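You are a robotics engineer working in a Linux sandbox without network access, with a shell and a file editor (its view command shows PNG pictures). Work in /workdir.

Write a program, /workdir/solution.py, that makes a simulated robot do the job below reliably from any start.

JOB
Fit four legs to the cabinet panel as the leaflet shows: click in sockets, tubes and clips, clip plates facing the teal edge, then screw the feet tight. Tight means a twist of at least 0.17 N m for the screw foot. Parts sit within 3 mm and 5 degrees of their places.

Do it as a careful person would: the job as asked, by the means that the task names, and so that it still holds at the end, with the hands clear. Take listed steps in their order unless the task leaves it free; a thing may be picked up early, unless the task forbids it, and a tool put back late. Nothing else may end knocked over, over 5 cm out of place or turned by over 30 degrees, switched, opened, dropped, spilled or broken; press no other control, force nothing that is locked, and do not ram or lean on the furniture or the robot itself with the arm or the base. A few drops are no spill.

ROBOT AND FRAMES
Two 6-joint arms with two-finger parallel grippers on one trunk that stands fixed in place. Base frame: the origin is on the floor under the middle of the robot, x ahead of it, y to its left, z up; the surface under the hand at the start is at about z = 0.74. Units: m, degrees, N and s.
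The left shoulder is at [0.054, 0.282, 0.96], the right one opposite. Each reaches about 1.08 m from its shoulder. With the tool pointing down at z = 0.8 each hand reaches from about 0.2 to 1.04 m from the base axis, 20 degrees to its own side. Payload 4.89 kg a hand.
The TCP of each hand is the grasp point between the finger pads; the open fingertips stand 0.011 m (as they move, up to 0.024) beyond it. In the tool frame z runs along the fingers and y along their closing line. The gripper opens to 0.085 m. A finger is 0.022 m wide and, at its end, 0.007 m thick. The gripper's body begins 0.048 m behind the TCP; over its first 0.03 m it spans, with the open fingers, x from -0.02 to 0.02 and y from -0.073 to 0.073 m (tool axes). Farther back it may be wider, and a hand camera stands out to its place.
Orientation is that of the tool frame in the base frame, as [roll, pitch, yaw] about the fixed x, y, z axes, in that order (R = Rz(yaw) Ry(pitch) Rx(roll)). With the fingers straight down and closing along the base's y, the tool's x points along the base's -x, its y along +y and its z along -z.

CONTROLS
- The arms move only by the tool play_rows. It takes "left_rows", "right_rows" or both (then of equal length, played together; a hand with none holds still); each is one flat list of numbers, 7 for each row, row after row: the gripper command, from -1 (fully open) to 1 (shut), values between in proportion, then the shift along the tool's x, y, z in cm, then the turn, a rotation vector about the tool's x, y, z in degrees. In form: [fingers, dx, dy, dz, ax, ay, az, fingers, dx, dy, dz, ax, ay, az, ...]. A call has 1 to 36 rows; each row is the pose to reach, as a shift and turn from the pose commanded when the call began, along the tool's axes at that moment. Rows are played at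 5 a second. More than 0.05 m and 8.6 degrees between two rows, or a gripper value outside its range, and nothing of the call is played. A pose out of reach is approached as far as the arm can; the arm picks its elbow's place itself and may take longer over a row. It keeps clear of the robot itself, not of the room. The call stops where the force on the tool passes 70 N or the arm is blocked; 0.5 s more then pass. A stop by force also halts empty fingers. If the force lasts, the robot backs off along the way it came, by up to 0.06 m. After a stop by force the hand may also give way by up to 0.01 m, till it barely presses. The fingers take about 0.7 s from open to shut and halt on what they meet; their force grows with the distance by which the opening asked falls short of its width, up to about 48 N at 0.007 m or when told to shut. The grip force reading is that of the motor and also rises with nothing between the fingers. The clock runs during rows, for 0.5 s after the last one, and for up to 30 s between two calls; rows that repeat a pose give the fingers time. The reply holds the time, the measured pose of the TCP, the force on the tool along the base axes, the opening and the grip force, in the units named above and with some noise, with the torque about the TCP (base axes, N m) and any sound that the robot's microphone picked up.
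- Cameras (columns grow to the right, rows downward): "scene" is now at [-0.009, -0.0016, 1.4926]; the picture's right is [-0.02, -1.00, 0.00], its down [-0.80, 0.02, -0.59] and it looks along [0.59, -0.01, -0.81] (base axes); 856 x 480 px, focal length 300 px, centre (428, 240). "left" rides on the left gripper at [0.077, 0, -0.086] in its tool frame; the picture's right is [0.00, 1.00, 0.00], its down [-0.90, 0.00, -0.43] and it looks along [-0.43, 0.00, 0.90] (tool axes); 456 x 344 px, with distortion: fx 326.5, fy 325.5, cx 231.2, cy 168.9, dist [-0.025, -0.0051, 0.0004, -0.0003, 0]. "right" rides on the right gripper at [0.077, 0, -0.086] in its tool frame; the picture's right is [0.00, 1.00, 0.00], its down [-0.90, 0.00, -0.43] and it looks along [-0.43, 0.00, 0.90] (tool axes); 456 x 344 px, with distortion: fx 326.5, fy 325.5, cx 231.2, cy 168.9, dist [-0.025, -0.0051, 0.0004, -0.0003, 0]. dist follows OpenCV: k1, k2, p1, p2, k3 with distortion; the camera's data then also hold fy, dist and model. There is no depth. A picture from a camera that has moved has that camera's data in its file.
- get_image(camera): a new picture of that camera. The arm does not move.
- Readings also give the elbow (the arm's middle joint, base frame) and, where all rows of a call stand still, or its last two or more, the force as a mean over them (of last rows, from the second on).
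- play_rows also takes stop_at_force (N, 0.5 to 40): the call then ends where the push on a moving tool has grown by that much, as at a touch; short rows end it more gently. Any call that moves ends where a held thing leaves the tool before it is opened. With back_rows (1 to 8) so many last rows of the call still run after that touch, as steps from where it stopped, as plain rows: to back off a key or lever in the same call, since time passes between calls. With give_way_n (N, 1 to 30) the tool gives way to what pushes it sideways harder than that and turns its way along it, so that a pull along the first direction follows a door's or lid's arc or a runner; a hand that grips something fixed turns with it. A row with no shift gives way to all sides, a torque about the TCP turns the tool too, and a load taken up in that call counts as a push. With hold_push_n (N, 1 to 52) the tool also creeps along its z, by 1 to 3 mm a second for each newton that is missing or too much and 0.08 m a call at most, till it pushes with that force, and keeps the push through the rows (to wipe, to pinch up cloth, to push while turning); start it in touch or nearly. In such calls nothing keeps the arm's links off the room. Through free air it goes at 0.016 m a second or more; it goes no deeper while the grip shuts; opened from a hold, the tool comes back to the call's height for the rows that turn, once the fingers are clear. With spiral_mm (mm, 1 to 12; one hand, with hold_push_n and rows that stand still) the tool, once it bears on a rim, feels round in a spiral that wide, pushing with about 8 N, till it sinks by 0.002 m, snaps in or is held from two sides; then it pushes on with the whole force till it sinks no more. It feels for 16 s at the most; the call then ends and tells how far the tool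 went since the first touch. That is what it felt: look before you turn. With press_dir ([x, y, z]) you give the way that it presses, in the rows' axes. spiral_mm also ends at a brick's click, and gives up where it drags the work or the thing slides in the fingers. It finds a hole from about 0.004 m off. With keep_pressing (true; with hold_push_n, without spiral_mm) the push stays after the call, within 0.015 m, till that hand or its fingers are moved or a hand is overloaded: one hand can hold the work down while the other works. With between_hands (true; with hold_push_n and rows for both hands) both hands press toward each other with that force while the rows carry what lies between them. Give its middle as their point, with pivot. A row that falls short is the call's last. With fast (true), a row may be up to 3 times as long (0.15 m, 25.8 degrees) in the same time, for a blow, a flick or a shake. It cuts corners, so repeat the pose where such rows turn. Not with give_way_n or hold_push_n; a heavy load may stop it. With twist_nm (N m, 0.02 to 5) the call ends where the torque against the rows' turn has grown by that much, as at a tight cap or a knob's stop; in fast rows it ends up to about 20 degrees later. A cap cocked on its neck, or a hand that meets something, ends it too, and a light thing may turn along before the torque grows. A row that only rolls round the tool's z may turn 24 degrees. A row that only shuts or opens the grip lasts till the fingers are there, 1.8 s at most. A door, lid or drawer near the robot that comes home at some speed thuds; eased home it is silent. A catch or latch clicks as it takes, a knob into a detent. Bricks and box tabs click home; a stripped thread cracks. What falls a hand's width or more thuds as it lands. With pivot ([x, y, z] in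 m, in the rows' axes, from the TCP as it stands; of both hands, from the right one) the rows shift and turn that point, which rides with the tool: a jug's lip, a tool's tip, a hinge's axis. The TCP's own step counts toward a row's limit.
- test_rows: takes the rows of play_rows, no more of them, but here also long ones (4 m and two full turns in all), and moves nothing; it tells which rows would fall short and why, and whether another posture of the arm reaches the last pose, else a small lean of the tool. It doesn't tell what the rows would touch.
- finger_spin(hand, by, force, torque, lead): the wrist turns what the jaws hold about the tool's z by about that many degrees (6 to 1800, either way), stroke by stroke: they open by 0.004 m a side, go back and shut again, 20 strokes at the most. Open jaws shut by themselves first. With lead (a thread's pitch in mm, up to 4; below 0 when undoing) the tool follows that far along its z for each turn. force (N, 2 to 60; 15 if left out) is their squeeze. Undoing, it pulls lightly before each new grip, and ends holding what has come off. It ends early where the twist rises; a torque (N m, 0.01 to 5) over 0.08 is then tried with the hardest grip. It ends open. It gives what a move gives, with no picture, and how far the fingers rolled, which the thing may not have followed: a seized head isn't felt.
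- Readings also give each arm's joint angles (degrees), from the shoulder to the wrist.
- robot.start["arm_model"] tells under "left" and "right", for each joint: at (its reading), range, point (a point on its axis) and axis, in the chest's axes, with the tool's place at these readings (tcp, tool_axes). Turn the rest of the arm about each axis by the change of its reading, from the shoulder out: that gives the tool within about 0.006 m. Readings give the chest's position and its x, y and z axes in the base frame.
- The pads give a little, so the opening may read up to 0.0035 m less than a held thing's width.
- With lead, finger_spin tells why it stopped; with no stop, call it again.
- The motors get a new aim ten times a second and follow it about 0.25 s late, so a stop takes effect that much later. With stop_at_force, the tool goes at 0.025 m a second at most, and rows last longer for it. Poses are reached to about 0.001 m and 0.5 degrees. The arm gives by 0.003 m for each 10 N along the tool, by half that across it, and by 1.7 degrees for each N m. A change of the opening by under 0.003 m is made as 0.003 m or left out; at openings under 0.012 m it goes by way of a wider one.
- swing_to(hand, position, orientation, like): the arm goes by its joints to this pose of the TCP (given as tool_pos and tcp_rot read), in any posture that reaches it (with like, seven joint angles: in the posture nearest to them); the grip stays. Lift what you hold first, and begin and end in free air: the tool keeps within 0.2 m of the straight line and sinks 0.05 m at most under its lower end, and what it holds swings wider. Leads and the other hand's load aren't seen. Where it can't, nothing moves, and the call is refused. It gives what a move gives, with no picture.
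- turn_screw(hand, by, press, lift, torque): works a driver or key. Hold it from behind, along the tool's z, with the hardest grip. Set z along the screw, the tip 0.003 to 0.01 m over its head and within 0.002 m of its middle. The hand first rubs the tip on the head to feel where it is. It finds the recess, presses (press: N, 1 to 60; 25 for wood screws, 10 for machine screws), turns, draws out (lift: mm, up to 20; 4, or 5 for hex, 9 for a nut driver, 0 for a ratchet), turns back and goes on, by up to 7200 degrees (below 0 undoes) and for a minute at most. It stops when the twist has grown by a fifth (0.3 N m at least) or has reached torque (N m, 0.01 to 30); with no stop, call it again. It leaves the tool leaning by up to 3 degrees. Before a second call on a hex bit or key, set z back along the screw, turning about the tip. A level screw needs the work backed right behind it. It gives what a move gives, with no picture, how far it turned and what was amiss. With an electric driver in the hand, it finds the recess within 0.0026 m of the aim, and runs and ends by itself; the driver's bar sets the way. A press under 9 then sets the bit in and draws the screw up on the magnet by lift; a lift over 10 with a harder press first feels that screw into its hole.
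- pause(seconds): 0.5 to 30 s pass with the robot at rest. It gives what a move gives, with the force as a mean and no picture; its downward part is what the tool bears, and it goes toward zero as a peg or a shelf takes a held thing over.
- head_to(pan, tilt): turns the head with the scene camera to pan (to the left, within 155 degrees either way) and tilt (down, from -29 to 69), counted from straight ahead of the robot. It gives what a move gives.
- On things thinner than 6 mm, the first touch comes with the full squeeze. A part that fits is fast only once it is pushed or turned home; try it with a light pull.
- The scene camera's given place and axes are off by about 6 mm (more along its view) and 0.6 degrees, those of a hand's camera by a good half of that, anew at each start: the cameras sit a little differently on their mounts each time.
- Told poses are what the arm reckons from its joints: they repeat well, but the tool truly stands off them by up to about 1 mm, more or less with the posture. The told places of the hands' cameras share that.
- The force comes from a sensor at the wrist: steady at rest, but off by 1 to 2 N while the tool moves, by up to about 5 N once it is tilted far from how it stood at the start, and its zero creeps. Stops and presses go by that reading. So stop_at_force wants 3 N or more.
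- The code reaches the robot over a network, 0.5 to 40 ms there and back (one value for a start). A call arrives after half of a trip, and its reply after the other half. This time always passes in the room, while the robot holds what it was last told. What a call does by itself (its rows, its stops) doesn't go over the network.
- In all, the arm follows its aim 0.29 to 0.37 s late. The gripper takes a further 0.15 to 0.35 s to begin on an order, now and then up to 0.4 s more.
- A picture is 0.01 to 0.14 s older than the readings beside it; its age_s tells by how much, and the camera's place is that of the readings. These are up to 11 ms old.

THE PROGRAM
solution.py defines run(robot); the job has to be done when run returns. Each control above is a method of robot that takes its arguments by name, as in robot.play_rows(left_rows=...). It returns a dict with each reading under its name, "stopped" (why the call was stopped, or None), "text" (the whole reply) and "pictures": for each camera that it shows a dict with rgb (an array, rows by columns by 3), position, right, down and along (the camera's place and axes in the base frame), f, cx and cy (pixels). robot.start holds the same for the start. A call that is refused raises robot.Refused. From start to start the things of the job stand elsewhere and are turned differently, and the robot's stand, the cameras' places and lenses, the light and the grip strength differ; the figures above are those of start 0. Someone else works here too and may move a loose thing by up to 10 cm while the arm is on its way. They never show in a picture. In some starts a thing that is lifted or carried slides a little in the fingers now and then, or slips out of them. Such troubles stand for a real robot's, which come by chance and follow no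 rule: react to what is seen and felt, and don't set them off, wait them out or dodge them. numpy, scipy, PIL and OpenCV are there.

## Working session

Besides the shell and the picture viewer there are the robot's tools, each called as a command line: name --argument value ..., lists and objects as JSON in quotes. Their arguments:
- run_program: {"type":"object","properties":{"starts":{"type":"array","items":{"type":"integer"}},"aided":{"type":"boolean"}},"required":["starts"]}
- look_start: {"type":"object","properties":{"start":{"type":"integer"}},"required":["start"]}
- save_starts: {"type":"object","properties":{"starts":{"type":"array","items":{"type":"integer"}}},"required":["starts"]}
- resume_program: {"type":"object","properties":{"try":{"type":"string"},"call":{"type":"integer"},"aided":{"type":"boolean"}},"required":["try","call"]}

Start 0 reads:
clock: 0.0
left_tool_pos: [0.6101, 0.2615, 1.0686]
left_tcp_rot: [180.0, 0.0, 180.0]
left_ft_force: [0.0, 0.0, 0.0]
left_wrist_torque: [0.0, 0.0, 0.0]
left_opening: 0.0852
left_gripper_force: 0.1
left_joint angles: [2.5, 9.6, 0.0, 90.5, 100.1, 90.0, 2.5]
left_elbow: [0.13, 0.41, 1.379]
right_tool_pos: [0.6083, -0.2293, 1.0872]
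right_tcp_rot: [180.0, 0.0, -180.0]
right_ft_force: [0.0, 0.0, 0.0]
right_wrist_torque: [0.0, 0.0, 0.0]
right_opening: 0.0852
right_gripper_force: 0.0
right_joint angles: [5.9, 10.3, 0.0, 86.8, 97.1, 90.0, 5.8]
right_elbow: [0.135, -0.4049, 1.3782]
chest position: [-0.0001, -0.0, 0.96]
chest axes: [[1.0, 0.0, 0.0], [0.0, 1.0, 0.0], [0.0, 0.0, 1.0]]
head pan, tilt: [-1.2, 53.6]
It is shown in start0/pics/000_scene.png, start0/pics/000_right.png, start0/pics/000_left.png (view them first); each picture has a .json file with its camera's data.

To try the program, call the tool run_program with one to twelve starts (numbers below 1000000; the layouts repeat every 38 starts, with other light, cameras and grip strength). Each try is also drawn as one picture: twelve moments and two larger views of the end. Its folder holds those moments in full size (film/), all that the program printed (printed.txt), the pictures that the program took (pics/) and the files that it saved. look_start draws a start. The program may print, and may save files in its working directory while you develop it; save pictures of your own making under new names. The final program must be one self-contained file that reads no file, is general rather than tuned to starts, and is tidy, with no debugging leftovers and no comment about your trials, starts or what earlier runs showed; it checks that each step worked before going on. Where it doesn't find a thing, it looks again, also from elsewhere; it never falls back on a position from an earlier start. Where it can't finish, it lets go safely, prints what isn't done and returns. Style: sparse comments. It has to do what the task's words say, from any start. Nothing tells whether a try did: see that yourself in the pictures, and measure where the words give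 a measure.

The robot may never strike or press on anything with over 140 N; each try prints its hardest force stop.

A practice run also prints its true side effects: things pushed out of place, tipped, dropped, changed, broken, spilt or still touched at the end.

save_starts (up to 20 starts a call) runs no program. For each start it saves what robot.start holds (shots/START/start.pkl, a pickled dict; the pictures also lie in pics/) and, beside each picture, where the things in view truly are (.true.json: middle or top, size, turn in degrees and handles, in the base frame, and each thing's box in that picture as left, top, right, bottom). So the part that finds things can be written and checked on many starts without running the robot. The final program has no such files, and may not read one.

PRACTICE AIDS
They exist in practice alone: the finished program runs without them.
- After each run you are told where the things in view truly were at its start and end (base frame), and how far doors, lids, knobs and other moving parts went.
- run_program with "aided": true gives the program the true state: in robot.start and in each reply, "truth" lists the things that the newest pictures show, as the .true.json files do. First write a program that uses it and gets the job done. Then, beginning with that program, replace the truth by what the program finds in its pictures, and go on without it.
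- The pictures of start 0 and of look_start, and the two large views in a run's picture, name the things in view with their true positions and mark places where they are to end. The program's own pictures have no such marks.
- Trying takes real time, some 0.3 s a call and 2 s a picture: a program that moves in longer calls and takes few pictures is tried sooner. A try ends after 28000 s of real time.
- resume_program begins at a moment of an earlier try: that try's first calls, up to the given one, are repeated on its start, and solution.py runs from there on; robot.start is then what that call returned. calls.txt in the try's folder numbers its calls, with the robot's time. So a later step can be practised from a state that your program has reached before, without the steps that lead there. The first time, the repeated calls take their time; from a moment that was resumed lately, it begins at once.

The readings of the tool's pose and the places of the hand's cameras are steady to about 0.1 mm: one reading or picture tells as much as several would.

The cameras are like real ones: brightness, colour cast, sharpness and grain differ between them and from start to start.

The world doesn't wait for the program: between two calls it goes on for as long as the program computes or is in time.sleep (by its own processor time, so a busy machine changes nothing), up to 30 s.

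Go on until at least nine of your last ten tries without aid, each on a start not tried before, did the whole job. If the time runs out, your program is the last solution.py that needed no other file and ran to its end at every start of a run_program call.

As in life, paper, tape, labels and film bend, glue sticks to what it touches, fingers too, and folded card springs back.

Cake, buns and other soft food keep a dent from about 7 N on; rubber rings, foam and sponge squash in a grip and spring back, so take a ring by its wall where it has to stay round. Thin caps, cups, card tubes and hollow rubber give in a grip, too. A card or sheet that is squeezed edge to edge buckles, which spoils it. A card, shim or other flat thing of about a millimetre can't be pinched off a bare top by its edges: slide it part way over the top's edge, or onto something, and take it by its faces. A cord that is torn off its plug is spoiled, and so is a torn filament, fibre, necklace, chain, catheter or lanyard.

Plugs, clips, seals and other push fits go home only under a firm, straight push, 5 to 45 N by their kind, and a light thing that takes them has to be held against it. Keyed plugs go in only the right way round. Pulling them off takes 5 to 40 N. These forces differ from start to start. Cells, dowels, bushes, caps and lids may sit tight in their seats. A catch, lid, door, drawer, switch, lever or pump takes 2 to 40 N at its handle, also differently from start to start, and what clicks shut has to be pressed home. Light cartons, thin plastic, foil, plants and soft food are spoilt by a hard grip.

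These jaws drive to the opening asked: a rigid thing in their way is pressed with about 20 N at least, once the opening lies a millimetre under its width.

```bash
cd /workdir; ls -laR . | head -50; cat start0/pics/*.json
```

```text
.:
total 16
drwxr-xr-x  4 agent agent 4096 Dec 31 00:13 .
drwxr-xr-x 22 root  root  4096 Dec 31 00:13 ..
drwxr-xr-x  2 agent agent 4096 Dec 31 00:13 pics
drwxr-xr-x  3 agent agent 4096 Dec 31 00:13 start0

./pics:
total 8
drwxr-xr-x 2 agent agent 4096 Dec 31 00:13 .
drwxr-xr-x 4 agent agent 4096 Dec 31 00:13 ..

./start0:
total 12
drwxr-xr-x 3 agent agent 4096 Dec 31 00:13 .
drwxr-xr-x 4 agent agent 4096 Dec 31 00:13 ..
drwxr-xr-x 2 agent agent 4096 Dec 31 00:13 pics

./start0/pics:
total 1044
drwxr-xr-x 2 agent agent   4096 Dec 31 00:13 .
drwxr-xr-x 3 agent agent   4096 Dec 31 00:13 ..
-rw-r--r-- 1 agent agent    274 Jan  1  1970 000_left.json
-rw-r--r-- 1 agent agent 199837 Jan  1  1970 000_left.png
-rw-r--r-- 1 agent agent    276 Jan  1  1970 000_right.json
-rw-r--r-- 1 agent agent 208620 Jan  1  1970 000_right.png
-rw-r--r-- 1 agent agent    198 Jan  1  1970 000_scene.json
-rw-r--r-- 1 agent agent 636333 Jan  1  1970 000_scene.png
{"position": [0.5339, 0.2613, 1.1548], "right": [-0.0015, 1.0, 0.0004], "down": [0.9021, 0.0012, 0.4315], "along": [0.4315, 0.0011, -0.9021], "f": 326.5, "cx": 231.2, "cy": 168.9, "fy": 325.5, "dist": [-0.025, -0.0051, 0.0004, -0.0003, 0], "model": "radial", "age_s": 0.033}{"position": [0.5323, -0.2288, 1.1739], "right": [-0.0019, 1.0, -0.0001], "down": [0.9025, 0.0018, 0.4307], "along": [0.4307, 0.0007, -0.9025], "f": 326.5, "cx": 231.2, "cy": 168.9, "fy": 325.5, "dist": [-0.025, -0.0051, 0.0004, -0.0003, 0], "model": "radial", "age_s": 0.036}{"position": [-0.009, -0.0016, 1.4926], "right": [-0.0211, -0.9998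, 0.0], "down": [-0.8048, 0.017, -0.5933], "along": [0.5931, -0.0125, -0.805], "f": 299.5, "cx": 428.0, "cy": 240.0, "age_s": 0.024}
```

View /workdir/start0/pics/000_scene.png

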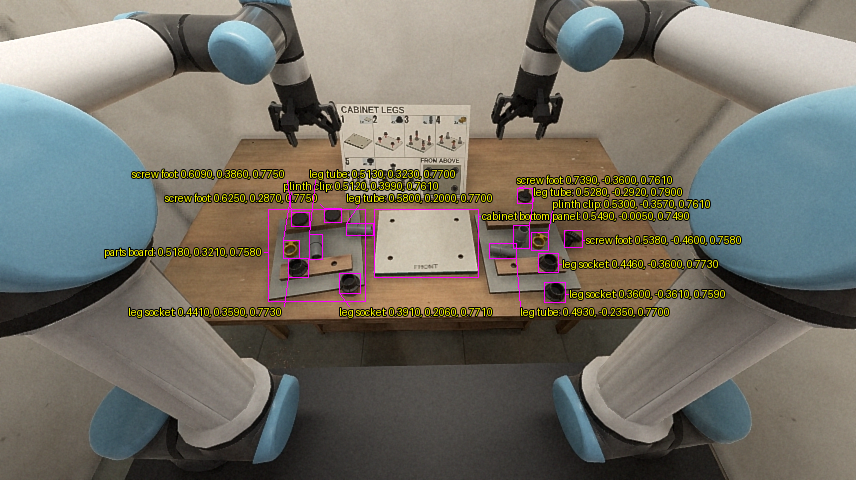

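View /workdir/start0/pics/000_left.png

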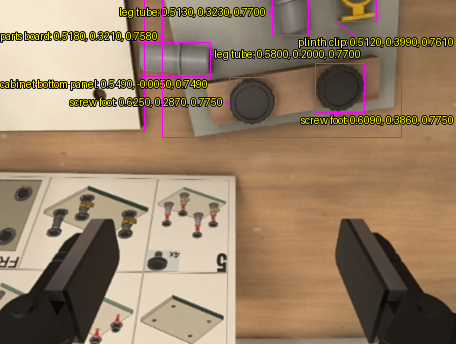

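View /workdir/start0/pics/000_right.png

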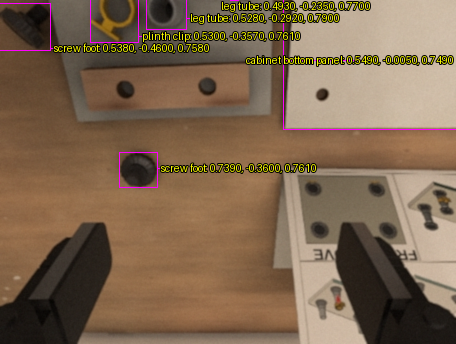

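save_starts --starts '[0,1,2,3,4,5,6,7,8,9,10,11,12,13,14,15,16,17,18,19]'

```text
shots/0: start.pkl, pics/000_scene.true.json, pics/000_right.true.json, pics/000_left.true.json
shots/1: start.pkl, pics/000_scene.true.json, pics/000_right.true.json, pics/000_left.true.json
shots/2: start.pkl, pics/000_scene.true.json, pics/000_right.true.json, pics/000_left.true.json
shots/3: start.pkl, pics/000_scene.true.json, pics/000_right.true.json, pics/000_left.true.json
shots/4: start.pkl, pics/000_scene.true.json, pics/000_right.true.json, pics/000_left.true.json
shots/5: start.pkl, pics/000_scene.true.json, pics/000_right.true.json, pics/000_left.true.json
shots/6: start.pkl, pics/000_scene.true.json, pics/000_right.true.json, pics/000_left.true.json
shots/7: start.pkl, pics/000_scene.true.json, pics/000_right.true.json, pics/000_left.true.json
shots/8: start.pkl, pics/000_scene.true.json, pics/000_right.true.json, pics/000_left.true.json
shots/9: start.pkl, pics/000_scene.true.json, pics/000_right.true.json, pics/000_left.true.json
shots/10: start.pkl, pics/000_scene.true.json, pics/000_right.true.json, pics/000_left.true.json
shots/11: start.pkl, pics/000_scene.true.json, pics/000_right.true.json, pics/000_left.true.json
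shots/12: start.pkl, pics/000_scene.true.json, pics/000_right.true.json, pics/000_left.true.json
shots/13: start.pkl, pics/000_scene.true.json, pics/000_right.true.json, pics/000_left.true.json
shots/14: start.pkl, pics/000_scene.true.json, pics/000_right.true.json, pics/000_left.true.json
shots/15: start.pkl, pics/000_scene.true.json, pics/000_right.true.json, pics/000_left.true.json
shots/16: start.pkl, pics/000_scene.true.json, pics/000_right.true.json, pics/000_left.true.json
shots/17: start.pkl, pics/000_scene.true.json, pics/000_right.true.json, pics/000_left.true.json
shots/18: start.pkl, pics/000_scene.true.json, pics/000_right.true.json, pics/000_left.true.json
shots/19: start.pkl, pics/000_scene.true.json, pics/000_right.true.json, pics/000_left.true.json
```

look_start --start 1

```text
clock: 0.0
left_tool_pos: [0.6442, 0.1917, 0.9887]
left_tcp_rot: [180.0, 0.1, -179.9]
left_ft_force: [0.0, 0.0, 0.0]
left_wrist_torque: [0.0, 0.0, 0.0]
left_opening: 0.085
left_gripper_force: 0.1
left_joint angles: [9.0, 19.6, 0.0, 89.7, 109.5, 90.0, 9.1]
left_elbow: [0.1993, 0.3909, 1.36]
right_tool_pos: [0.5337, -0.2961, 0.9913]
right_tcp_rot: [180.0, 0.0, -179.9]
right_ft_force: [0.0, 0.0, 0.0]
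right_wrist_torque: [0.0, 0.0, 0.0]
right_opening: 0.085
right_gripper_force: 0.1
right_joint angles: [-1.3, 1.2, 0.0, 111.5, 112.8, 90.0, -1.3]
right_elbow: [0.0701, -0.413, 1.3849]
chest position: [0.0001, 0.0, 0.9601]
chest axes: [[1.0, 0.0004, 0.0], [-0.0004, 1.0, 0.0], [0.0, 0.0, 1.0]]
head pan, tilt: [-5.8, 56.8]
pictures: runs/002_start1/pics/000_scene.png, runs/002_start1/pics/000_right.png, runs/002_start1/pics/000_left.png
```

save_starts --starts '[20,21,22,23,24,25,26,27,28,29,30,31,32,33,34,35,36,37]'

```text
shots/20: start.pkl, pics/000_scene.true.json, pics/000_right.true.json, pics/000_left.true.json
shots/21: start.pkl, pics/000_scene.true.json, pics/000_right.true.json, pics/000_left.true.json
shots/22: start.pkl, pics/000_scene.true.json, pics/000_right.true.json, pics/000_left.true.json
shots/23: start.pkl, pics/000_scene.true.json, pics/000_right.true.json, pics/000_left.true.json
shots/24: start.pkl, pics/000_scene.true.json, pics/000_right.true.json, pics/000_left.true.json
shots/25: start.pkl, pics/000_scene.true.json, pics/000_right.true.json, pics/000_left.true.json
shots/26: start.pkl, pics/000_scene.true.json, pics/000_right.true.json, pics/000_left.true.json
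shots/27: start.pkl, pics/000_scene.true.json, pics/000_right.true.json, pics/000_left.true.json
shots/28: start.pkl, pics/000_scene.true.json, pics/000_right.true.json, pics/000_left.true.json
shots/29: start.pkl, pics/000_scene.true.json, pics/000_right.true.json, pics/000_left.true.json
shots/30: start.pkl, pics/000_scene.true.json, pics/000_right.true.json, pics/000_left.true.json
shots/31: start.pkl, pics/000_scene.true.json, pics/000_right.true.json, pics/000_left.true.json
shots/32: start.pkl, pics/000_scene.true.json, pics/000_right.true.json, pics/000_left.true.json
shots/33: start.pkl, pics/000_scene.true.json, pics/000_right.true.json, pics/000_left.true.json
shots/34: start.pkl, pics/000_scene.true.json, pics/000_right.true.json, pics/000_left.true.json
shots/35: start.pkl, pics/000_scene.true.json, pics/000_right.true.json, pics/000_left.true.json
shots/36: start.pkl, pics/000_scene.true.json, pics/000_right.true.json, pics/000_left.true.json
shots/37: start.pkl, pics/000_scene.true.json, pics/000_right.true.json, pics/000_left.true.json
```

View /workdir/runs/002_start1/pics/000_scene.png

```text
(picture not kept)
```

```bash
cd /workdir; ls -R shots/0; python3 -c "
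import json
for t in json.load(open('shots/0/pics/000_scene.true.json')): print(t)
" ; cat shots/0/pics/000_scene.true.json | head -c 600; python3 -c "
import pickle
s=pickle.load(open('shots/0/start.pkl','rb'))
for k,v in s.items():
    if k!='pictures': print(k,repr(v))
    else:
        for c,p in v.items(): print(c,{a:(b if a!='rgb' else b.shape) for a,b in p.items()})
"; nproc; free -g; python3 -V; pip list 2>/dev/null
```

```text
shots/0:
pics
start.pkl

shots/0/pics:
000_left.json
000_left.png
000_left.true.json
000_right.json
000_right.png
000_right.true.json
000_scene.json
000_scene.png
000_scene.true.json
time_s
things
{"time_s": 0.0, "things": [{"name": "cabinet bottom panel", "centre": [0.549, -0.005, 0.749], "size": [0.3, 0.242, 0.018], "yaw": -89.0, "tilt": 0, "foot_top_z": [0.74, 0.758], "box": [374, 209, 478, 277]}, {"name": "leg socket", "centre": [0.391, 0.206, 0.771], "size": [0.056, 0.056, 0.038], "yaw": -111.0, "tilt": 0, "foot_top_z": [0.752, 0.79], "box": [339, 273, 360, 293]}, {"name": "leg tube", "centre": [0.58, 0.2, 0.77], "size": [0.036, 0.036, 0.076], "yaw": 38.0, "tilt": 90, "foot_top_z": [0.752, 0.788], "box": [346, 223, 373, 235]}, {"name": "screw foot", "centre": [0.625, 0.287, 0.775],stopped None
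text 'clock: 0.0\nleft_tool_pos: [0.6101, 0.2615, 1.0686]\nleft_tcp_rot: [180.0, 0.0, 180.0]\nleft_ft_force: [0.0, 0.0, 0.0]\nleft_wrist_torque: [0.0, 0.0, 0.0]\nleft_opening: 0.0852\nleft_gripper_force: 0.1\nleft_joint angles: [2.5, 9.6, 0.0, 90.5, 100.1, 90.0, 2.5]\nleft_elbow: [0.13, 0.41, 1.379]\nright_tool_pos: [0.6083, -0.2293, 1.0872]\nright_tcp_rot: [180.0, 0.0, -180.0]\nright_ft_force: [0.0, 0.0, 0.0]\nright_wrist_torque: [0.0, 0.0, 0.0]\nright_opening: 0.0852\nright_gripper_force: 0.0\nright_joint angles: [5.9, 10.3, 0.0, 86.8, 97.1, 90.0, 5.8]\nright_elbow: [0.135, -0.4049, 1.3782]\nchest position: [-0.0001, -0.0, 0.96]\nchest axes: [[1.0, 0.0, 0.0], [0.0, 1.0, 0.0], [0.0, 0.0, 1.0]]\nhead pan, tilt: [-1.2, 53.6]'
clock 0.0
left_tool_pos [0.6101, 0.2615, 1.0686]
left_tcp_rot [180.0, 0.0, 180.0]
left_ft_force [0.0, 0.0, 0.0]
left_wrist_torque [0.0, 0.0, 0.0]
left_opening 0.0852
left_gripper_force 0.1
left_joint angles [2.5, 9.6, 0.0, 90.5, 100.1, 90.0, 2.5]
left_elbow [0.13, 0.41, 1.379]
right_tool_pos [0.6083, -0.2293, 1.0872]
right_tcp_rot [180.0, 0.0, -180.0]
right_ft_force [0.0, 0.0, 0.0]
right_wrist_torque [0.0, 0.0, 0.0]
right_opening 0.0852
right_gripper_force 0.0
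right_joint angles [5.9, 10.3, 0.0, 86.8, 97.1, 90.0, 5.8]
right_elbow [0.135, -0.4049, 1.3782]
chest position [-0.0001, -0.0, 0.96]
chest axes [[1.0, 0.0, 0.0], [0.0, 1.0, 0.0], [0.0, 0.0, 1.0]]
head pan, tilt [-1.2, 53.6]
scene {'position': array([-0.009 , -0.0016,  1.4926]), 'right': array([-0.0211, -0.9998,  0.    ]), 'down': array([-0.8048,  0.017 , -0.5933]), 'along': array([ 0.5931, -0.0125, -0.805 ]), 'f': 299.5, 'cx': 428.0, 'cy': 240.0, 'age_s': 0.024, 'rgb': (480, 856, 3)}
right {'position': array([ 0.5323, -0.2288,  1.1739]), 'right': array([-1.9e-03,  1.0e+00, -1.0e-04]), 'down': array([0.9025, 0.0018, 0.4307]), 'along': array([ 4.307e-01,  7.000e-04, -9.025e-01]), 'f': 326.5, 'cx': 231.2, 'cy': 168.9, 'fy': 325.5, 'dist': array([-0.025 , -0.0051,  0.0004, -0.0003,  0.    ]), 'model': 'radial', 'age_s': 0.036, 'rgb': (344, 456, 3)}
left {'position': array([0.5339, 0.2613, 1.1548]), 'right': array([-1.5e-03,  1.0e+00,  4.0e-04]), 'down': array([0.9021, 0.0012, 0.4315]), 'along': array([ 0.4315,  0.0011, -0.9021]), 'f': 326.5, 'cx': 231.2, 'cy': 168.9, 'fy': 325.5, 'dist': array([-0.025 , -0.0051,  0.0004, -0.0003,  0.    ]), 'model': 'radial', 'age_s': 0.033, 'rgb': (344, 456, 3)}
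arm_model {'left': {'at': [2.53, 9.55, 0.0, 90.53, 100.1, 90.02, 2.52], 'range': [[-170.0, 170.0], [-95.0, 112.0], [0.0, 0.0], [2.0, 164.0], [-66.0, 273.0], [-170.0, 170.0], [-175.0, 175.0]], 'point': [[0.06, 0.42, 0.0], [0.0539, 0.2821, 0.0], [0.0539, 0.2821, 0.0], [0.1301, 0.4099, 0.4191], [0.5157, 0.3929, 0.3505], [0.5101, 0.266, 0.3505], [0.61, 0.2616, 0.2505]], 'axis': [[0.0, 0.0, -1.0], [0.0441, 0.999, 0.0], [0.0, 0.0, 0.0], [0.0441, 0.999, 0.0], [-0.0441, -0.999, 0.0], [0.999, -0.0441, 0.0003], [-0.0003, -0.0004, 1.0]], 'slides': [False, False, False, False, False, False, False], 'tcp': [0.6101, 0.2617, 0.1085], 'tool_axes': [[-1.0, 0.0001, -0.0003], [0.0001, 1.0, 0.0004], [0.0003, 0.0004, -1.0]]}, 'right': {'at': [5.85, 10.3, 0.0, 86.83, 97.1, 90.01, 5.84], 'range': [[-170.0, 170.0], [-95.0, 112.0], [0.0, 0.0], [2.0, 164.0], [-66.0, 273.0], [-170.0, 170.0], [-175.0, 175.0]], 'point': [[0.06, -0.42, 0.0], [0.0459, -0.2827, 0.0], [0.0459, -0.2827, 0.0], [0.1349, -0.4053, 0.4182], [0.5218, -0.3656, 0.3695], [0.5089, -0.2393, 0.3695], [0.6083, -0.2291, 0.2695]], 'axis': [[0.0, 0.0, 1.0], [-0.102, 0.9948, 0.0], [0.0, 0.0, 0.0], [-0.102, 0.9948, 0.0], [0.102, -0.9948, 0.0], [-0.9948, -0.102, 0.0006], [-0.0005, -0.0002, -1.0]], 'slides': [False, False, False, False, False, False, False], 'tcp': [0.6082, -0.2291, 0.1274], 'tool_axes': [[-1.0, -0.0003, 0.0005], [-0.0003, 1.0, -0.0002], [-0.0005, -0.0002, -1.0]]}}
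2
               total        used        free      shared  buff/cache   available
Mem:               3           0           3           0           0           3
Swap:              0           0           0
Python 3.13.15
```

```bash
cd /workdir; python3 -c "
import json
for s in range(38):
  T=json.load(open(f'shots/{s}/pics/000_scene.true.json'))['things']
  print('---',s,len(T))
  for t in sorted(T,key=lambda t:t['name']): print('  ',t['name'][:14].ljust(14),t['centre'],t['size'],t['yaw'],t['tilt'],t['foot_top_z'], {k:v for k,v in t.items() if k not in ('name','centre','size','yaw','tilt','foot_top_z','box')} or '')
" > /tmp/all.txt; head -150 /tmp/all.txt
```

```text
--- 0 16
   cabinet bottom [0.549, -0.005, 0.749] [0.3, 0.242, 0.018] -89.0 0 [0.74, 0.758] 
   leg socket     [0.391, 0.206, 0.771] [0.056, 0.056, 0.038] -111.0 0 [0.752, 0.79] 
   leg socket     [0.36, -0.361, 0.759] [0.056, 0.056, 0.038] -160.0 0 [0.74, 0.778] 
   leg socket     [0.441, 0.359, 0.773] [0.056, 0.056, 0.038] -81.0 0 [0.754, 0.792] 
   leg socket     [0.446, -0.36, 0.773] [0.056, 0.056, 0.038] -88.0 0 [0.754, 0.792] 
   leg tube       [0.58, 0.2, 0.77] [0.036, 0.036, 0.076] 38.0 90 [0.752, 0.788] 
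   leg tube       [0.493, -0.235, 0.77] [0.036, 0.036, 0.076] 38.0 90 [0.752, 0.788] 
   leg tube       [0.513, 0.323, 0.77] [0.036, 0.036, 0.076] 92.0 90 [0.752, 0.788] 
   leg tube       [0.528, -0.292, 0.79] [0.036, 0.036, 0.076] -88.0 0 [0.752, 0.828] 
   parts board    [0.518, 0.321, 0.758] [0.26, 0.29, 0.036] -81.0 0 [0.74, 0.776] 
   plinth clip    [0.512, 0.399, 0.761] [0.039, 0.05, 0.018] 99.0 0 [0.752, 0.77] 
   plinth clip    [0.53, -0.357, 0.761] [0.039, 0.05, 0.018] 54.0 0 [0.752, 0.77] 
   screw foot     [0.625, 0.287, 0.775] [0.052, 0.052, 0.042] -81.0 0 [0.754, 0.796] 
   screw foot     [0.538, -0.46, 0.758] [0.052, 0.052, 0.042] 93.0 59 [0.717, 0.798] 
   screw foot     [0.609, 0.386, 0.775] [0.052, 0.052, 0.042] -81.0 0 [0.754, 0.796] 
   screw foot     [0.739, -0.36, 0.761] [0.052, 0.052, 0.042] 10.0 180 [0.74, 0.782] 
--- 1 16
   cabinet bottom [0.475, -0.05, 0.749] [0.3, 0.242, 0.018] -90.0 0 [0.74, 0.758] 
   leg socket     [0.331, 0.191, 0.771] [0.056, 0.056, 0.038] -27.0 0 [0.752, 0.79] 
   leg socket     [0.41, -0.507, 0.759] [0.056, 0.056, 0.038] 124.0 0 [0.74, 0.778] 
   leg socket     [0.38, 0.43, 0.766] [0.056, 0.056, 0.038] -70.0 110 [0.728, 0.803] 
   leg socket     [0.405, -0.42, 0.773] [0.056, 0.056, 0.038] -90.0 0 [0.754, 0.792] 
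   leg tube       [0.562, 0.139, 0.77] [0.036, 0.036, 0.076] 142.0 90 [0.752, 0.788] 
   leg tube       [0.456, -0.577, 0.758] [0.036, 0.036, 0.076] 48.0 90 [0.738, 0.778] 
   leg tube       [0.49, 0.255, 0.79] [0.036, 0.036, 0.076] -90.0 0 [0.752, 0.828] 
   leg tube       [0.461, -0.354, 0.77] [0.036, 0.036, 0.076] -10.0 90 [0.749, 0.791] 
   parts board    [0.475, -0.37, 0.758] [0.26, 0.29, 0.036] -90.0 0 [0.74, 0.776] 
   plinth clip    [0.471, 0.324, 0.761] [0.039, 0.05, 0.018] -68.0 0 [0.752, 0.77] 
   plinth clip    [0.489, -0.445, 0.761] [0.039, 0.05, 0.018] -90.0 0 [0.752, 0.77] 
   screw foot     [0.692, 0.201, 0.761] [0.052, 0.052, 0.042] 127.0 180 [0.74, 0.782] 
   screw foot     [0.485, -0.25, 0.773] [0.052, 0.052, 0.042] 162.0 0 [0.752, 0.794] 
   screw foot     [0.575, 0.32, 0.775] [0.052, 0.052, 0.042] -90.0 0 [0.754, 0.796] 
   screw foot     [0.606, -0.488, 0.773] [0.052, 0.052, 0.042] -155.0 0 [0.752, 0.794] 
--- 2 16
   cabinet bottom [0.466, 0.028, 0.749] [0.3, 0.242, 0.018] 7.0 0 [0.74, 0.758] 
   leg socket     [0.339, 0.243, 0.771] [0.056, 0.056, 0.038] 25.0 0 [0.752, 0.79] 
   leg socket     [0.403, -0.175, 0.766] [0.056, 0.056, 0.038] -156.0 110 [0.722, 0.809] 
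   leg socket     [0.405, 0.37, 0.773] [0.056, 0.056, 0.038] -90.0 0 [0.754, 0.792] 
   leg socket     [0.405, -0.382, 0.773] [0.056, 0.056, 0.038] -87.0 0 [0.754, 0.792] 
   leg tube       [0.612, 0.448, 0.769] [0.036, 0.036, 0.076] 18.0 90 [0.747, 0.791] 
   leg tube       [0.294, -0.346, 0.758] [0.036, 0.036, 0.076] -161.0 90 [0.737, 0.779] 
   leg tube       [0.5, 0.362, 0.77] [0.036, 0.036, 0.076] -107.0 90 [0.745, 0.795] 
   leg tube       [0.487, -0.313, 0.79] [0.036, 0.036, 0.076] -87.0 0 [0.752, 0.828] 
   parts board    [0.472, -0.328, 0.758] [0.26, 0.29, 0.036] -87.0 0 [0.74, 0.776] 
   plinth clip    [0.493, 0.439, 0.761] [0.039, 0.05, 0.018] 81.0 0 [0.752, 0.77] 
   plinth clip    [0.51, -0.434, 0.761] [0.039, 0.05, 0.018] -178.0 0 [0.752, 0.77] 
   screw foot     [0.499, 0.251, 0.773] [0.052, 0.052, 0.042] -122.0 0 [0.752, 0.794] 
   screw foot     [0.61, -0.259, 0.773] [0.052, 0.052, 0.042] 156.0 0 [0.752, 0.794] 
   screw foot     [0.575, 0.37, 0.775] [0.052, 0.052, 0.042] -90.0 0 [0.754, 0.796] 
   screw foot     [0.576, -0.528, 0.761] [0.052, 0.052, 0.042] -83.0 180 [0.74, 0.782] 
--- 3 16
   cabinet bottom [0.499, 0.035, 0.749] [0.3, 0.242, 0.018] -91.0 0 [0.74, 0.758] 
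   leg socket     [0.317, 0.343, 0.759] [0.056, 0.056, 0.038] -119.0 0 [0.74, 0.778] 
   leg socket     [0.408, -0.233, 0.773] [0.056, 0.056, 0.038] -88.0 0 [0.754, 0.792] 
   leg socket     [0.405, 0.419, 0.773] [0.056, 0.056, 0.038] -92.0 0 [0.754, 0.792] 
   leg socket     [0.411, -0.333, 0.773] [0.056, 0.056, 0.038] -88.0 0 [0.754, 0.792] 
   leg tube       [0.626, 0.59, 0.758] [0.036, 0.036, 0.076] 56.0 90 [0.735, 0.781] 
   leg tube       [0.342, -0.288, 0.77] [0.036, 0.036, 0.076] 133.0 90 [0.752, 0.788] 
   leg tube       [0.462, 0.346, 0.77] [0.036, 0.036, 0.076] 74.0 90 [0.752, 0.788] 
   leg tube       [0.519, -0.256, 0.77] [0.036, 0.036, 0.076] -91.0 90 [0.752, 0.788] 
   parts board    [0.474, 0.367, 0.758] [0.26, 0.29, 0.036] -92.0 0 [0.74, 0.776] 
   plinth clip    [0.49, 0.441, 0.761] [0.039, 0.05, 0.018] -92.0 0 [0.752, 0.77] 
   plinth clip    [0.519, -0.367, 0.761] [0.039, 0.05, 0.018] 167.0 0 [0.752, 0.77] 
   screw foot     [0.382, 0.249, 0.773] [0.052, 0.052, 0.042] 176.0 0 [0.752, 0.794] 
   screw foot     [0.496, -0.171, 0.773] [0.052, 0.052, 0.042] 5.0 0 [0.752, 0.794] 
   screw foot     [0.575, 0.414, 0.775] [0.052, 0.052, 0.042] -92.0 0 [0.754, 0.796] 
   screw foot     [0.581, -0.327, 0.775] [0.052, 0.052, 0.042] -88.0 0 [0.754, 0.796] 
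--- 4 16
   cabinet bottom [0.497, 0.031, 0.749] [0.3, 0.242, 0.018] 168.0 0 [0.74, 0.758] 
   leg socket     [0.475, 0.217, 0.765] [0.056, 0.056, 0.038] -2.0 109 [0.728, 0.803] 
   leg socket     [0.391, -0.2, 0.771] [0.056, 0.056, 0.038] -30.0 0 [0.752, 0.79] 
   leg socket     [0.455, 0.42, 0.773] [0.056, 0.056, 0.038] -90.0 0 [0.754, 0.792] 
   leg socket     [0.457, -0.32, 0.773] [0.056, 0.056, 0.038] -90.0 0 [0.754, 0.792] 
   leg tube       [0.547, 0.249, 0.77] [0.036, 0.036, 0.076] -120.0 90 [0.752, 0.788] 
   leg tube       [0.504, -0.199, 0.77] [0.036, 0.036, 0.076] 69.0 90 [0.752, 0.788] 
   leg tube       [0.549, 0.378, 0.77] [0.036, 0.036, 0.076] -140.0 90 [0.752, 0.788] 
   leg tube       [0.542, -0.255, 0.79] [0.036, 0.036, 0.076] -90.0 0 [0.752, 0.828] 
   parts board    [0.525, 0.37, 0.758] [0.26, 0.29, 0.036] -90.0 0 [0.74, 0.776] 
   plinth clip    [0.539, 0.445, 0.761] [0.039, 0.05, 0.018] -90.0 0 [0.752, 0.77] 
   plinth clip    [0.542, -0.345, 0.761] [0.039, 0.05, 0.018] -90.0 0 [0.752, 0.77] 
   screw foot     [0.37, 0.333, 0.761] [0.052, 0.052, 0.042] -33.0 0 [0.74, 0.782] 
   screw foot     [0.626, -0.219, 0.775] [0.052, 0.052, 0.042] -90.0 0 [0.754, 0.796] 
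   screw foot     [0.612, 0.488, 0.773] [0.052, 0.052, 0.042] 119.0 0 [0.752, 0.794] 
   screw foot     [0.634, -0.464, 0.761] [0.052, 0.052, 0.042] -8.0 180 [0.74, 0.782] 
--- 5 16
   cabinet bottom [0.496, 0.094, 0.749] [0.3, 0.242, 0.018] 14.0 0 [0.74, 0.758] 
   leg socket     [0.357, 0.507, 0.759] [0.056, 0.056, 0.038] -3.0 28 [0.726, 0.792] 
   leg socket     [0.396, -0.174, 0.771] [0.056, 0.056, 0.038] 92.0 0 [0.752, 0.79] 
   leg socket     [0.459, 0.476, 0.773] [0.056, 0.056, 0.038] -93.0 0 [0.754, 0.792] 
   leg socket     [0.429, -0.39, 0.766] [0.056, 0.056, 0.038] 90.0 110 [0.728, 0.803] 
   leg tube       [0.624, 0.537, 0.77] [0.036, 0.036, 0.076] -171.0 90 [0.752, 0.788] 
   leg tube       [0.634, -0.421, 0.759] [0.036, 0.036, 0.076] 71.0 84 [0.735, 0.782] 
   leg tube       [0.544, 0.422, 0.77] [0.036, 0.036, 0.076] 104.0 90 [0.752, 0.788] 
   leg tube       [0.514, -0.188, 0.77] [0.036, 0.036, 0.076] 67.0 90 [0.752, 0.788] 
   parts board    [0.523, -0.217, 0.758] [0.26, 0.29, 0.036] -87.0 0 [0.74, 0.776] 
   plinth clip    [0.544, 0.514, 0.761] [0.039, 0.05, 0.018] 44.0 0 [0.752, 0.77] 
   plinth clip    [0.541, -0.291, 0.761] [0.039, 0.05, 0.018] -87.0 0 [0.752, 0.77] 
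   screw foot     [0.665, 0.363, 0.773] [0.052, 0.052, 0.042] 54.0 0 [0.752, 0.794] 
   screw foot     [0.579, -0.368, 0.757] [0.052, 0.052, 0.042] 84.0 59 [0.72, 0.794] 
   screw foot     [0.628, 0.466, 0.775] [0.052, 0.052, 0.042] -93.0 0 [0.754, 0.796] 
   screw foot     [0.742, -0.24, 0.761] [0.052, 0.052, 0.042] -143.0 180 [0.74, 0.782] 
--- 6 16
   cabinet bottom [0.475, 0.05, 0.749] [0.3, 0.242, 0.018] -90.0 0 [0.74, 0.758] 
   leg socket     [0.608, 0.512, 0.759] [0.056, 0.056, 0.038] -117.0 0 [0.74, 0.778] 
   leg socket     [0.345, -0.146, 0.771] [0.056, 0.056, 0.038] 174.0 0 [0.752, 0.79] 
   leg socket     [0.384, 0.523, 0.766] [0.056, 0.056, 0.038] -117.0 110 [0.729, 0.802] 
   leg socket     [0.405, -0.32, 0.773] [0.056, 0.056, 0.038] -90.0 0 [0.754, 0.792] 
   leg tube       [0.47, 0.286, 0.77] [0.036, 0.036, 0.076] 170.0 90 [0.752, 0.788] 
   leg tube       [0.672, -0.318, 0.758] [0.036, 0.036, 0.076] -3.0 90 [0.733, 0.783] 
   leg tube       [0.478, 0.376, 0.77] [0.036, 0.036, 0.076] 41.0 90 [0.752, 0.788] 
   leg tube       [0.49, -0.255, 0.79] [0.036, 0.036, 0.076] -90.0 0 [0.752, 0.828] 
   parts board    [0.475, 0.37, 0.758] [0.26, 0.29, 0.036] -90.0 0 [0.74, 0.776] 
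   plinth clip    [0.489, 0.445, 0.761] [0.039, 0.05, 0.018] -90.0 0 [0.752, 0.77] 
   plinth clip    [0.489, -0.345, 0.761] [0.039, 0.05, 0.018] -90.0 0 [0.752, 0.77] 
   screw foot     [0.605, 0.255, 0.773] [0.052, 0.052, 0.042] -87.0 0 [0.752, 0.794] 
   screw foot     [0.601, -0.151, 0.773] [0.052, 0.052, 0.042] -19.0 0 [0.752, 0.794] 
   screw foot     [0.575, 0.42, 0.775] [0.052, 0.052, 0.042] -90.0 0 [0.754, 0.796] 
   screw foot     [0.588, -0.389, 0.773] [0.052, 0.052, 0.042] 37.0 0 [0.752, 0.794] 
--- 7 16
   cabinet bottom [0.423, -0.049, 0.749] [0.3, 0.242, 0.018] 1.0 0 [0.74, 0.758] 
   leg socket     [0.357, 0.274, 0.771] [0.056, 0.056, 0.038] 20.0 28 [0.738, 0.804] 
   leg socket     [0.318, -0.369, 0.759] [0.056, 0.056, 0.038] -7.0 0 [0.74, 0.778] 
   leg socket     [0.387, 0.435, 0.766] [0.056, 0.056, 0.038] -160.0 110 [0.726, 0.806] 
   leg socket     [0.422, -0.529, 0.766] [0.056, 0.056, 0.038] -26.0 110 [0.722, 0.809] 
   leg tube       [0.399, 0.095, 0.757] [0.036, 0.036, 0.076] -103.0 90 [0.735, 0.779] 
   leg tube       [0.339, -0.275, 0.77] [0.036, 0.036, 0.076] -174.0 90 [0.752, 0.788] 
   leg tube       [0.487, 0.256, 0.79] [0.036, 0.036, 0.076] -93.0 0 [0.752, 0.828] 
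   leg tube       [0.501, -0.349, 0.77] [0.036, 0.036, 0.076] 31.0 90 [0.752, 0.788] 
   parts board    [0.473, 0.272, 0.758] [0.26, 0.29, 0.036] -93.0 0 [0.74, 0.776] 
   plinth clip    [0.504, 0.357, 0.761] [0.039, 0.05, 0.018] 2.0 0 [0.752, 0.77] 
   plinth clip    [0.516, -0.453, 0.761] [0.039, 0.05, 0.018] 0.0 0 [0.752, 0.77] 
   screw foot     [0.584, 0.421, 0.757] [0.052, 0.052, 0.042] -150.0 60 [0.716, 0.799] 
   screw foot     [0.565, -0.227, 0.761] [0.052, 0.052, 0.042] 67.0 0 [0.74, 0.782] 
   screw foot     [0.576, 0.316, 0.775] [0.052, 0.052, 0.042] -93.0 0 [0.754, 0.796] 
   screw foot     [0.575, -0.42, 0.775] [0.052, 0.052, 0.042] -90.0 0 [0.754, 0.796] 
--- 8 16
   cabinet bottom [0.525, -0.05, 0.749] [0.3, 0.242, 0.018] -90.0 0 [0.74, 0.758] 
   leg socket     [0.378, 0.149, 0.759] [0.056, 0.056, 0.038] -84.0 0 [0.74, 0.778] 
   leg socket     [0.378, -0.345, 0.771] [0.056, 0.056, 0.038] 157.0 0 [0.752, 0.79] 
   leg socket     [0.492, 0.443, 0.766] [0.056, 0.056, 0.038] -117.0 110 [0.723, 0.808] 
   leg socket     [0.456, -0.423, 0.773] [0.056, 0.056, 0.038] -86.0 0 [0.754, 0.792] 
   leg tube       [0.389, 0.235, 0.77] [0.036, 0.036, 0.076] 0.0 90 [0.752, 0.788] 
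   leg tube       [0.441, -0.247, 0.77] [0.036, 0.036, 0.076] -14.0 90 [0.752, 0.788] 
   leg tube       [0.541, 0.266, 0.79] [0.036, 0.036, 0.076] -88.0 0 [0.752, 0.828] 
   leg tube       [0.536, -0.352, 0.79] [0.036, 0.036, 0.076] -86.0 0 [0.752, 0.828] 
   parts board    [0.526, 0.28, 0.758] [0.26, 0.29, 0.036] -88.0 0 [0.74, 0.776] 
   plinth clip    [0.537, 0.356, 0.761] [0.039, 0.05, 0.018] -88.0 0 [0.752, 0.77] 
   plinth clip    [0.566, -0.482, 0.761] [0.039, 0.05, 0.018] 100.0 0 [0.752, 0.77] 
   screw foot     [0.533, 0.161, 0.773] [0.052, 0.052, 0.042] 177.0 0 [0.752, 0.794] 
```

```bash
cd /workdir; python3 -c "
import json,collections
C=collections.defaultdict(list)
for s in range(38):
  T=json.load(open(f'shots/{s}/pics/000_scene.true.json'))['things']
  if len(T)!=16: print(s,len(T))
  for t in T: C[(t['name'],t['tilt'],t['centre'][2])].append(s)
for k in sorted(C): print(k,len(C[k]),C[k][:14])
import numpy as np
for s in range(38):
  T=json.load(open(f'shots/{s}/pics/000_scene.true.json'))['things']
  P=np.array([t['centre'] for t in T])
  print(s,[ (t['centre'][:2],t['yaw']) for t in T if t['name'][:3] in ('cab','par')],P[:,0].min(),P[:,0].max(),P[:,1].min(),P[:,1].max())
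"
```

```text
('cabinet bottom panel', 0, 0.749) 38 [0, 1, 2, 3, 4, 5, 6, 7, 8, 9, 10, 11, 12, 13]
('leaflet', 0, 0.873) 5 [12, 16, 25, 28, 32]
('leg socket', 0, 0.759) 19 [0, 1, 3, 6, 7, 8, 9, 16, 18, 22, 24, 25, 26, 28]
('leg socket', 0, 0.771) 30 [0, 1, 2, 4, 5, 6, 8, 10, 11, 12, 13, 13, 13, 15]
('leg socket', 0, 0.773) 69 [0, 0, 1, 2, 2, 3, 3, 3, 4, 4, 5, 6, 8, 9]
('leg socket', 4, 0.771) 3 [15, 17, 18]
('leg socket', 28, 0.759) 2 [5, 36]
('leg socket', 28, 0.771) 5 [7, 31, 32, 33, 36]
('leg socket', 29, 0.771) 2 [24, 27]
('leg socket', 30, 0.771) 1 [20]
('leg socket', 57, 0.767) 1 [26]
('leg socket', 109, 0.765) 2 [4, 9]
('leg socket', 110, 0.765) 1 [14]
('leg socket', 110, 0.766) 17 [1, 2, 5, 6, 7, 7, 8, 10, 11, 15, 17, 29, 31, 32]
('leg tube', 0, 0.79) 29 [0, 1, 2, 4, 6, 7, 8, 8, 10, 15, 15, 19, 20, 20]
('leg tube', 73, 0.764) 1 [37]
('leg tube', 76, 0.763) 3 [12, 12, 21]
('leg tube', 84, 0.758) 3 [19, 22, 24]
('leg tube', 84, 0.759) 7 [5, 11, 16, 17, 29, 34, 37]
('leg tube', 87, 0.766) 1 [24]
('leg tube', 90, 0.757) 4 [7, 13, 16, 23]
('leg tube', 90, 0.758) 9 [1, 2, 3, 6, 11, 13, 14, 30, 36]
('leg tube', 90, 0.769) 5 [2, 17, 25, 30, 36]
('leg tube', 90, 0.77) 86 [0, 0, 0, 1, 1, 2, 3, 3, 3, 4, 4, 4, 5, 5]
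('leg tube', 92, 0.764) 1 [30]
('leg tube', 96, 0.771) 1 [18]
('leg tube', 102, 0.762) 1 [14]
('leg tube', 103, 0.762) 1 [32]
('parts board', 0, 0.758) 33 [0, 1, 2, 3, 4, 5, 6, 7, 8, 9, 10, 11, 13, 14]
('plinth clip', 0, 0.761) 76 [0, 0, 1, 1, 2, 2, 3, 3, 4, 4, 5, 5, 6, 6]
('screw foot', 0, 0.761) 11 [4, 7, 9, 13, 15, 16, 18, 21, 24, 26, 27]
('screw foot', 0, 0.773) 39 [1, 1, 2, 2, 3, 3, 4, 5, 6, 6, 6, 8, 8, 9]
('screw foot', 0, 0.775) 60 [0, 0, 1, 2, 3, 3, 4, 5, 6, 7, 7, 8, 8, 9]
('screw foot', 6, 0.774) 3 [14, 18, 18]
('screw foot', 7, 0.774) 1 [34]
('screw foot', 58, 0.757) 1 [11]
('screw foot', 59, 0.757) 8 [5, 13, 15, 29, 30, 30, 34, 36]
('screw foot', 59, 0.758) 2 [0, 20]
('screw foot', 60, 0.757) 6 [7, 10, 12, 14, 17, 36]
('screw foot', 92, 0.767) 1 [11]
('screw foot', 155, 0.77) 1 [37]
('screw foot', 180, 0.761) 19 [0, 1, 2, 4, 5, 9, 10, 13, 17, 18, 19, 23, 23, 25]
0 [([0.549, -0.005], -89.0), ([0.518, 0.321], -81.0)] 0.36 0.739 -0.46 0.399
1 [([0.475, -0.05], -90.0), ([0.475, -0.37], -90.0)] 0.331 0.692 -0.577 0.43
2 [([0.466, 0.028], 7.0), ([0.472, -0.328], -87.0)] 0.294 0.612 -0.528 0.448
3 [([0.499, 0.035], -91.0), ([0.474, 0.367], -92.0)] 0.317 0.626 -0.367 0.59
4 [([0.497, 0.031], 168.0), ([0.525, 0.37], -90.0)] 0.37 0.634 -0.464 0.488
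5 [([0.496, 0.094], 14.0), ([0.523, -0.217], -87.0)] 0.357 0.742 -0.421 0.537
6 [([0.475, 0.05], -90.0), ([0.475, 0.37], -90.0)] 0.345 0.672 -0.389 0.523
7 [([0.423, -0.049], 1.0), ([0.473, 0.272], -93.0)] 0.318 0.584 -0.529 0.435
8 [([0.525, -0.05], -90.0), ([0.526, 0.28], -88.0)] 0.378 0.625 -0.482 0.443
9 [([0.525, 0.05], -90.0), ([0.525, -0.27], -90.0)] 0.372 0.769 -0.345 0.508
10 [([0.431, 0.113], -93.0), ([0.475, 0.42], -90.0)] 0.346 0.612 -0.414 0.573
11 [([0.516, 0.095], -93.0), ([0.525, -0.22], -90.0)] 0.362 0.692 -0.477 0.62
12 [([0.446, 0.038], -169.0)] 0.313 0.777 -0.389 0.445
13 [([0.441, 0.032], -88.0), ([0.475, 0.37], -90.0)] 0.341 0.698 -0.418 0.613
14 [([0.418, 0.057], -86.0), ([0.425, 0.37], -90.0)] 0.244 0.54 -0.38 0.532
15 [([0.494, -0.055], -93.0), ([0.519, 0.274], -92.0)] 0.395 0.682 -0.524 0.426
16 [([0.475, 0.0], -90.0)] 0.318 0.752 -0.444 0.466
17 [([0.49, -0.048], 90.0), ([0.514, -0.371], -91.0)] 0.383 0.659 -0.574 0.491
18 [([0.541, -0.119], -88.0), ([0.52, 0.242], -90.0)] 0.37 0.777 -0.533 0.358
19 [([0.439, 0.015], 90.0), ([0.524, 0.333], -92.0)] 0.347 0.751 -0.44 0.426
20 [([0.463, 0.099], -77.0), ([0.475, -0.22], -90.0)] 0.349 0.638 -0.325 0.544
21 [([0.542, 0.005], -91.0), ([0.577, -0.322], -89.0)] 0.401 0.678 -0.473 0.437
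22 [([0.438, -0.047], -93.0), ([0.41, -0.367], -91.0)] 0.245 0.52 -0.443 0.398
23 [([0.338, -0.057], 93.0), ([0.427, -0.373], -89.0)] 0.288 0.528 -0.481 0.472
24 [([0.475, 0.05], -90.0), ([0.473, 0.382], -94.0)] 0.322 0.576 -0.419 0.456
25 [([0.528, 0.011], -85.0)] 0.367 0.824 -0.436 0.429
26 [([0.481, -0.103], -9.0), ([0.525, 0.22], -90.0)] 0.369 0.682 -0.537 0.417
27 [([0.435, -0.059], -94.0), ([0.474, -0.372], -93.0)] 0.32 0.571 -0.49 0.394
28 [([0.471, -0.113], -88.0)] 0.316 0.771 -0.495 0.315
29 [([0.504, -0.007], -88.0), ([0.527, -0.318], -93.0)] 0.393 0.703 -0.455 0.494
30 [([0.444, 0.013], -92.0), ([0.475, 0.32], -90.0)] 0.28 0.575 -0.422 0.441
31 [([0.587, -0.005], -89.0), ([0.575, -0.32], -90.0)] 0.439 0.675 -0.475 0.55
32 [([0.443, -0.016], -170.0)] 0.31 0.782 -0.481 0.475
33 [([0.533, 0.002], -87.0), ([0.53, -0.325], -92.0)] 0.387 0.635 -0.524 0.479
34 [([0.487, -0.007], -2.0), ([0.533, 0.344], -91.0)] 0.32 0.635 -0.411 0.419
35 [([0.493, 0.014], -91.0), ([0.527, -0.33], -89.0)] 0.378 0.754 -0.458 0.449
36 [([0.465, 0.047], -89.0), ([0.53, -0.268], -90.0)] 0.359 0.686 -0.426 0.473
37 [([0.525, 0.0], -90.0), ([0.523, -0.33], -96.0)] 0.329 0.635 -0.426 0.4
```

```bash
cd /workdir; mkdir -p tmp; cat > tmp/mont.py <<'E'
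import pickle,cv2,numpy as np,sys
ims=[]
for s in map(int,sys.argv[1:]):
    S=pickle.load(open(f'shots/{s}/start.pkl','rb'))
    im=S['pictures']['scene']['rgb'][40:340,130:730]
    im=cv2.resize(im,None,fx=1.6,fy=1.6,interpolation=cv2.INTER_CUBIC)
    cv2.putText(im,str(s),(5,25),0,1,(255,255,0),2)
    ims.append(im)
rows=[np.hstack(ims[i:i+2]) for i in range(0,len(ims),2)]
cv2.imwrite('tmp/m.png',np.vstack(rows)[:,:,::-1])
E
python3 tmp/mont.py 2 4 5 7 12 17
```

```text
(no output)
```

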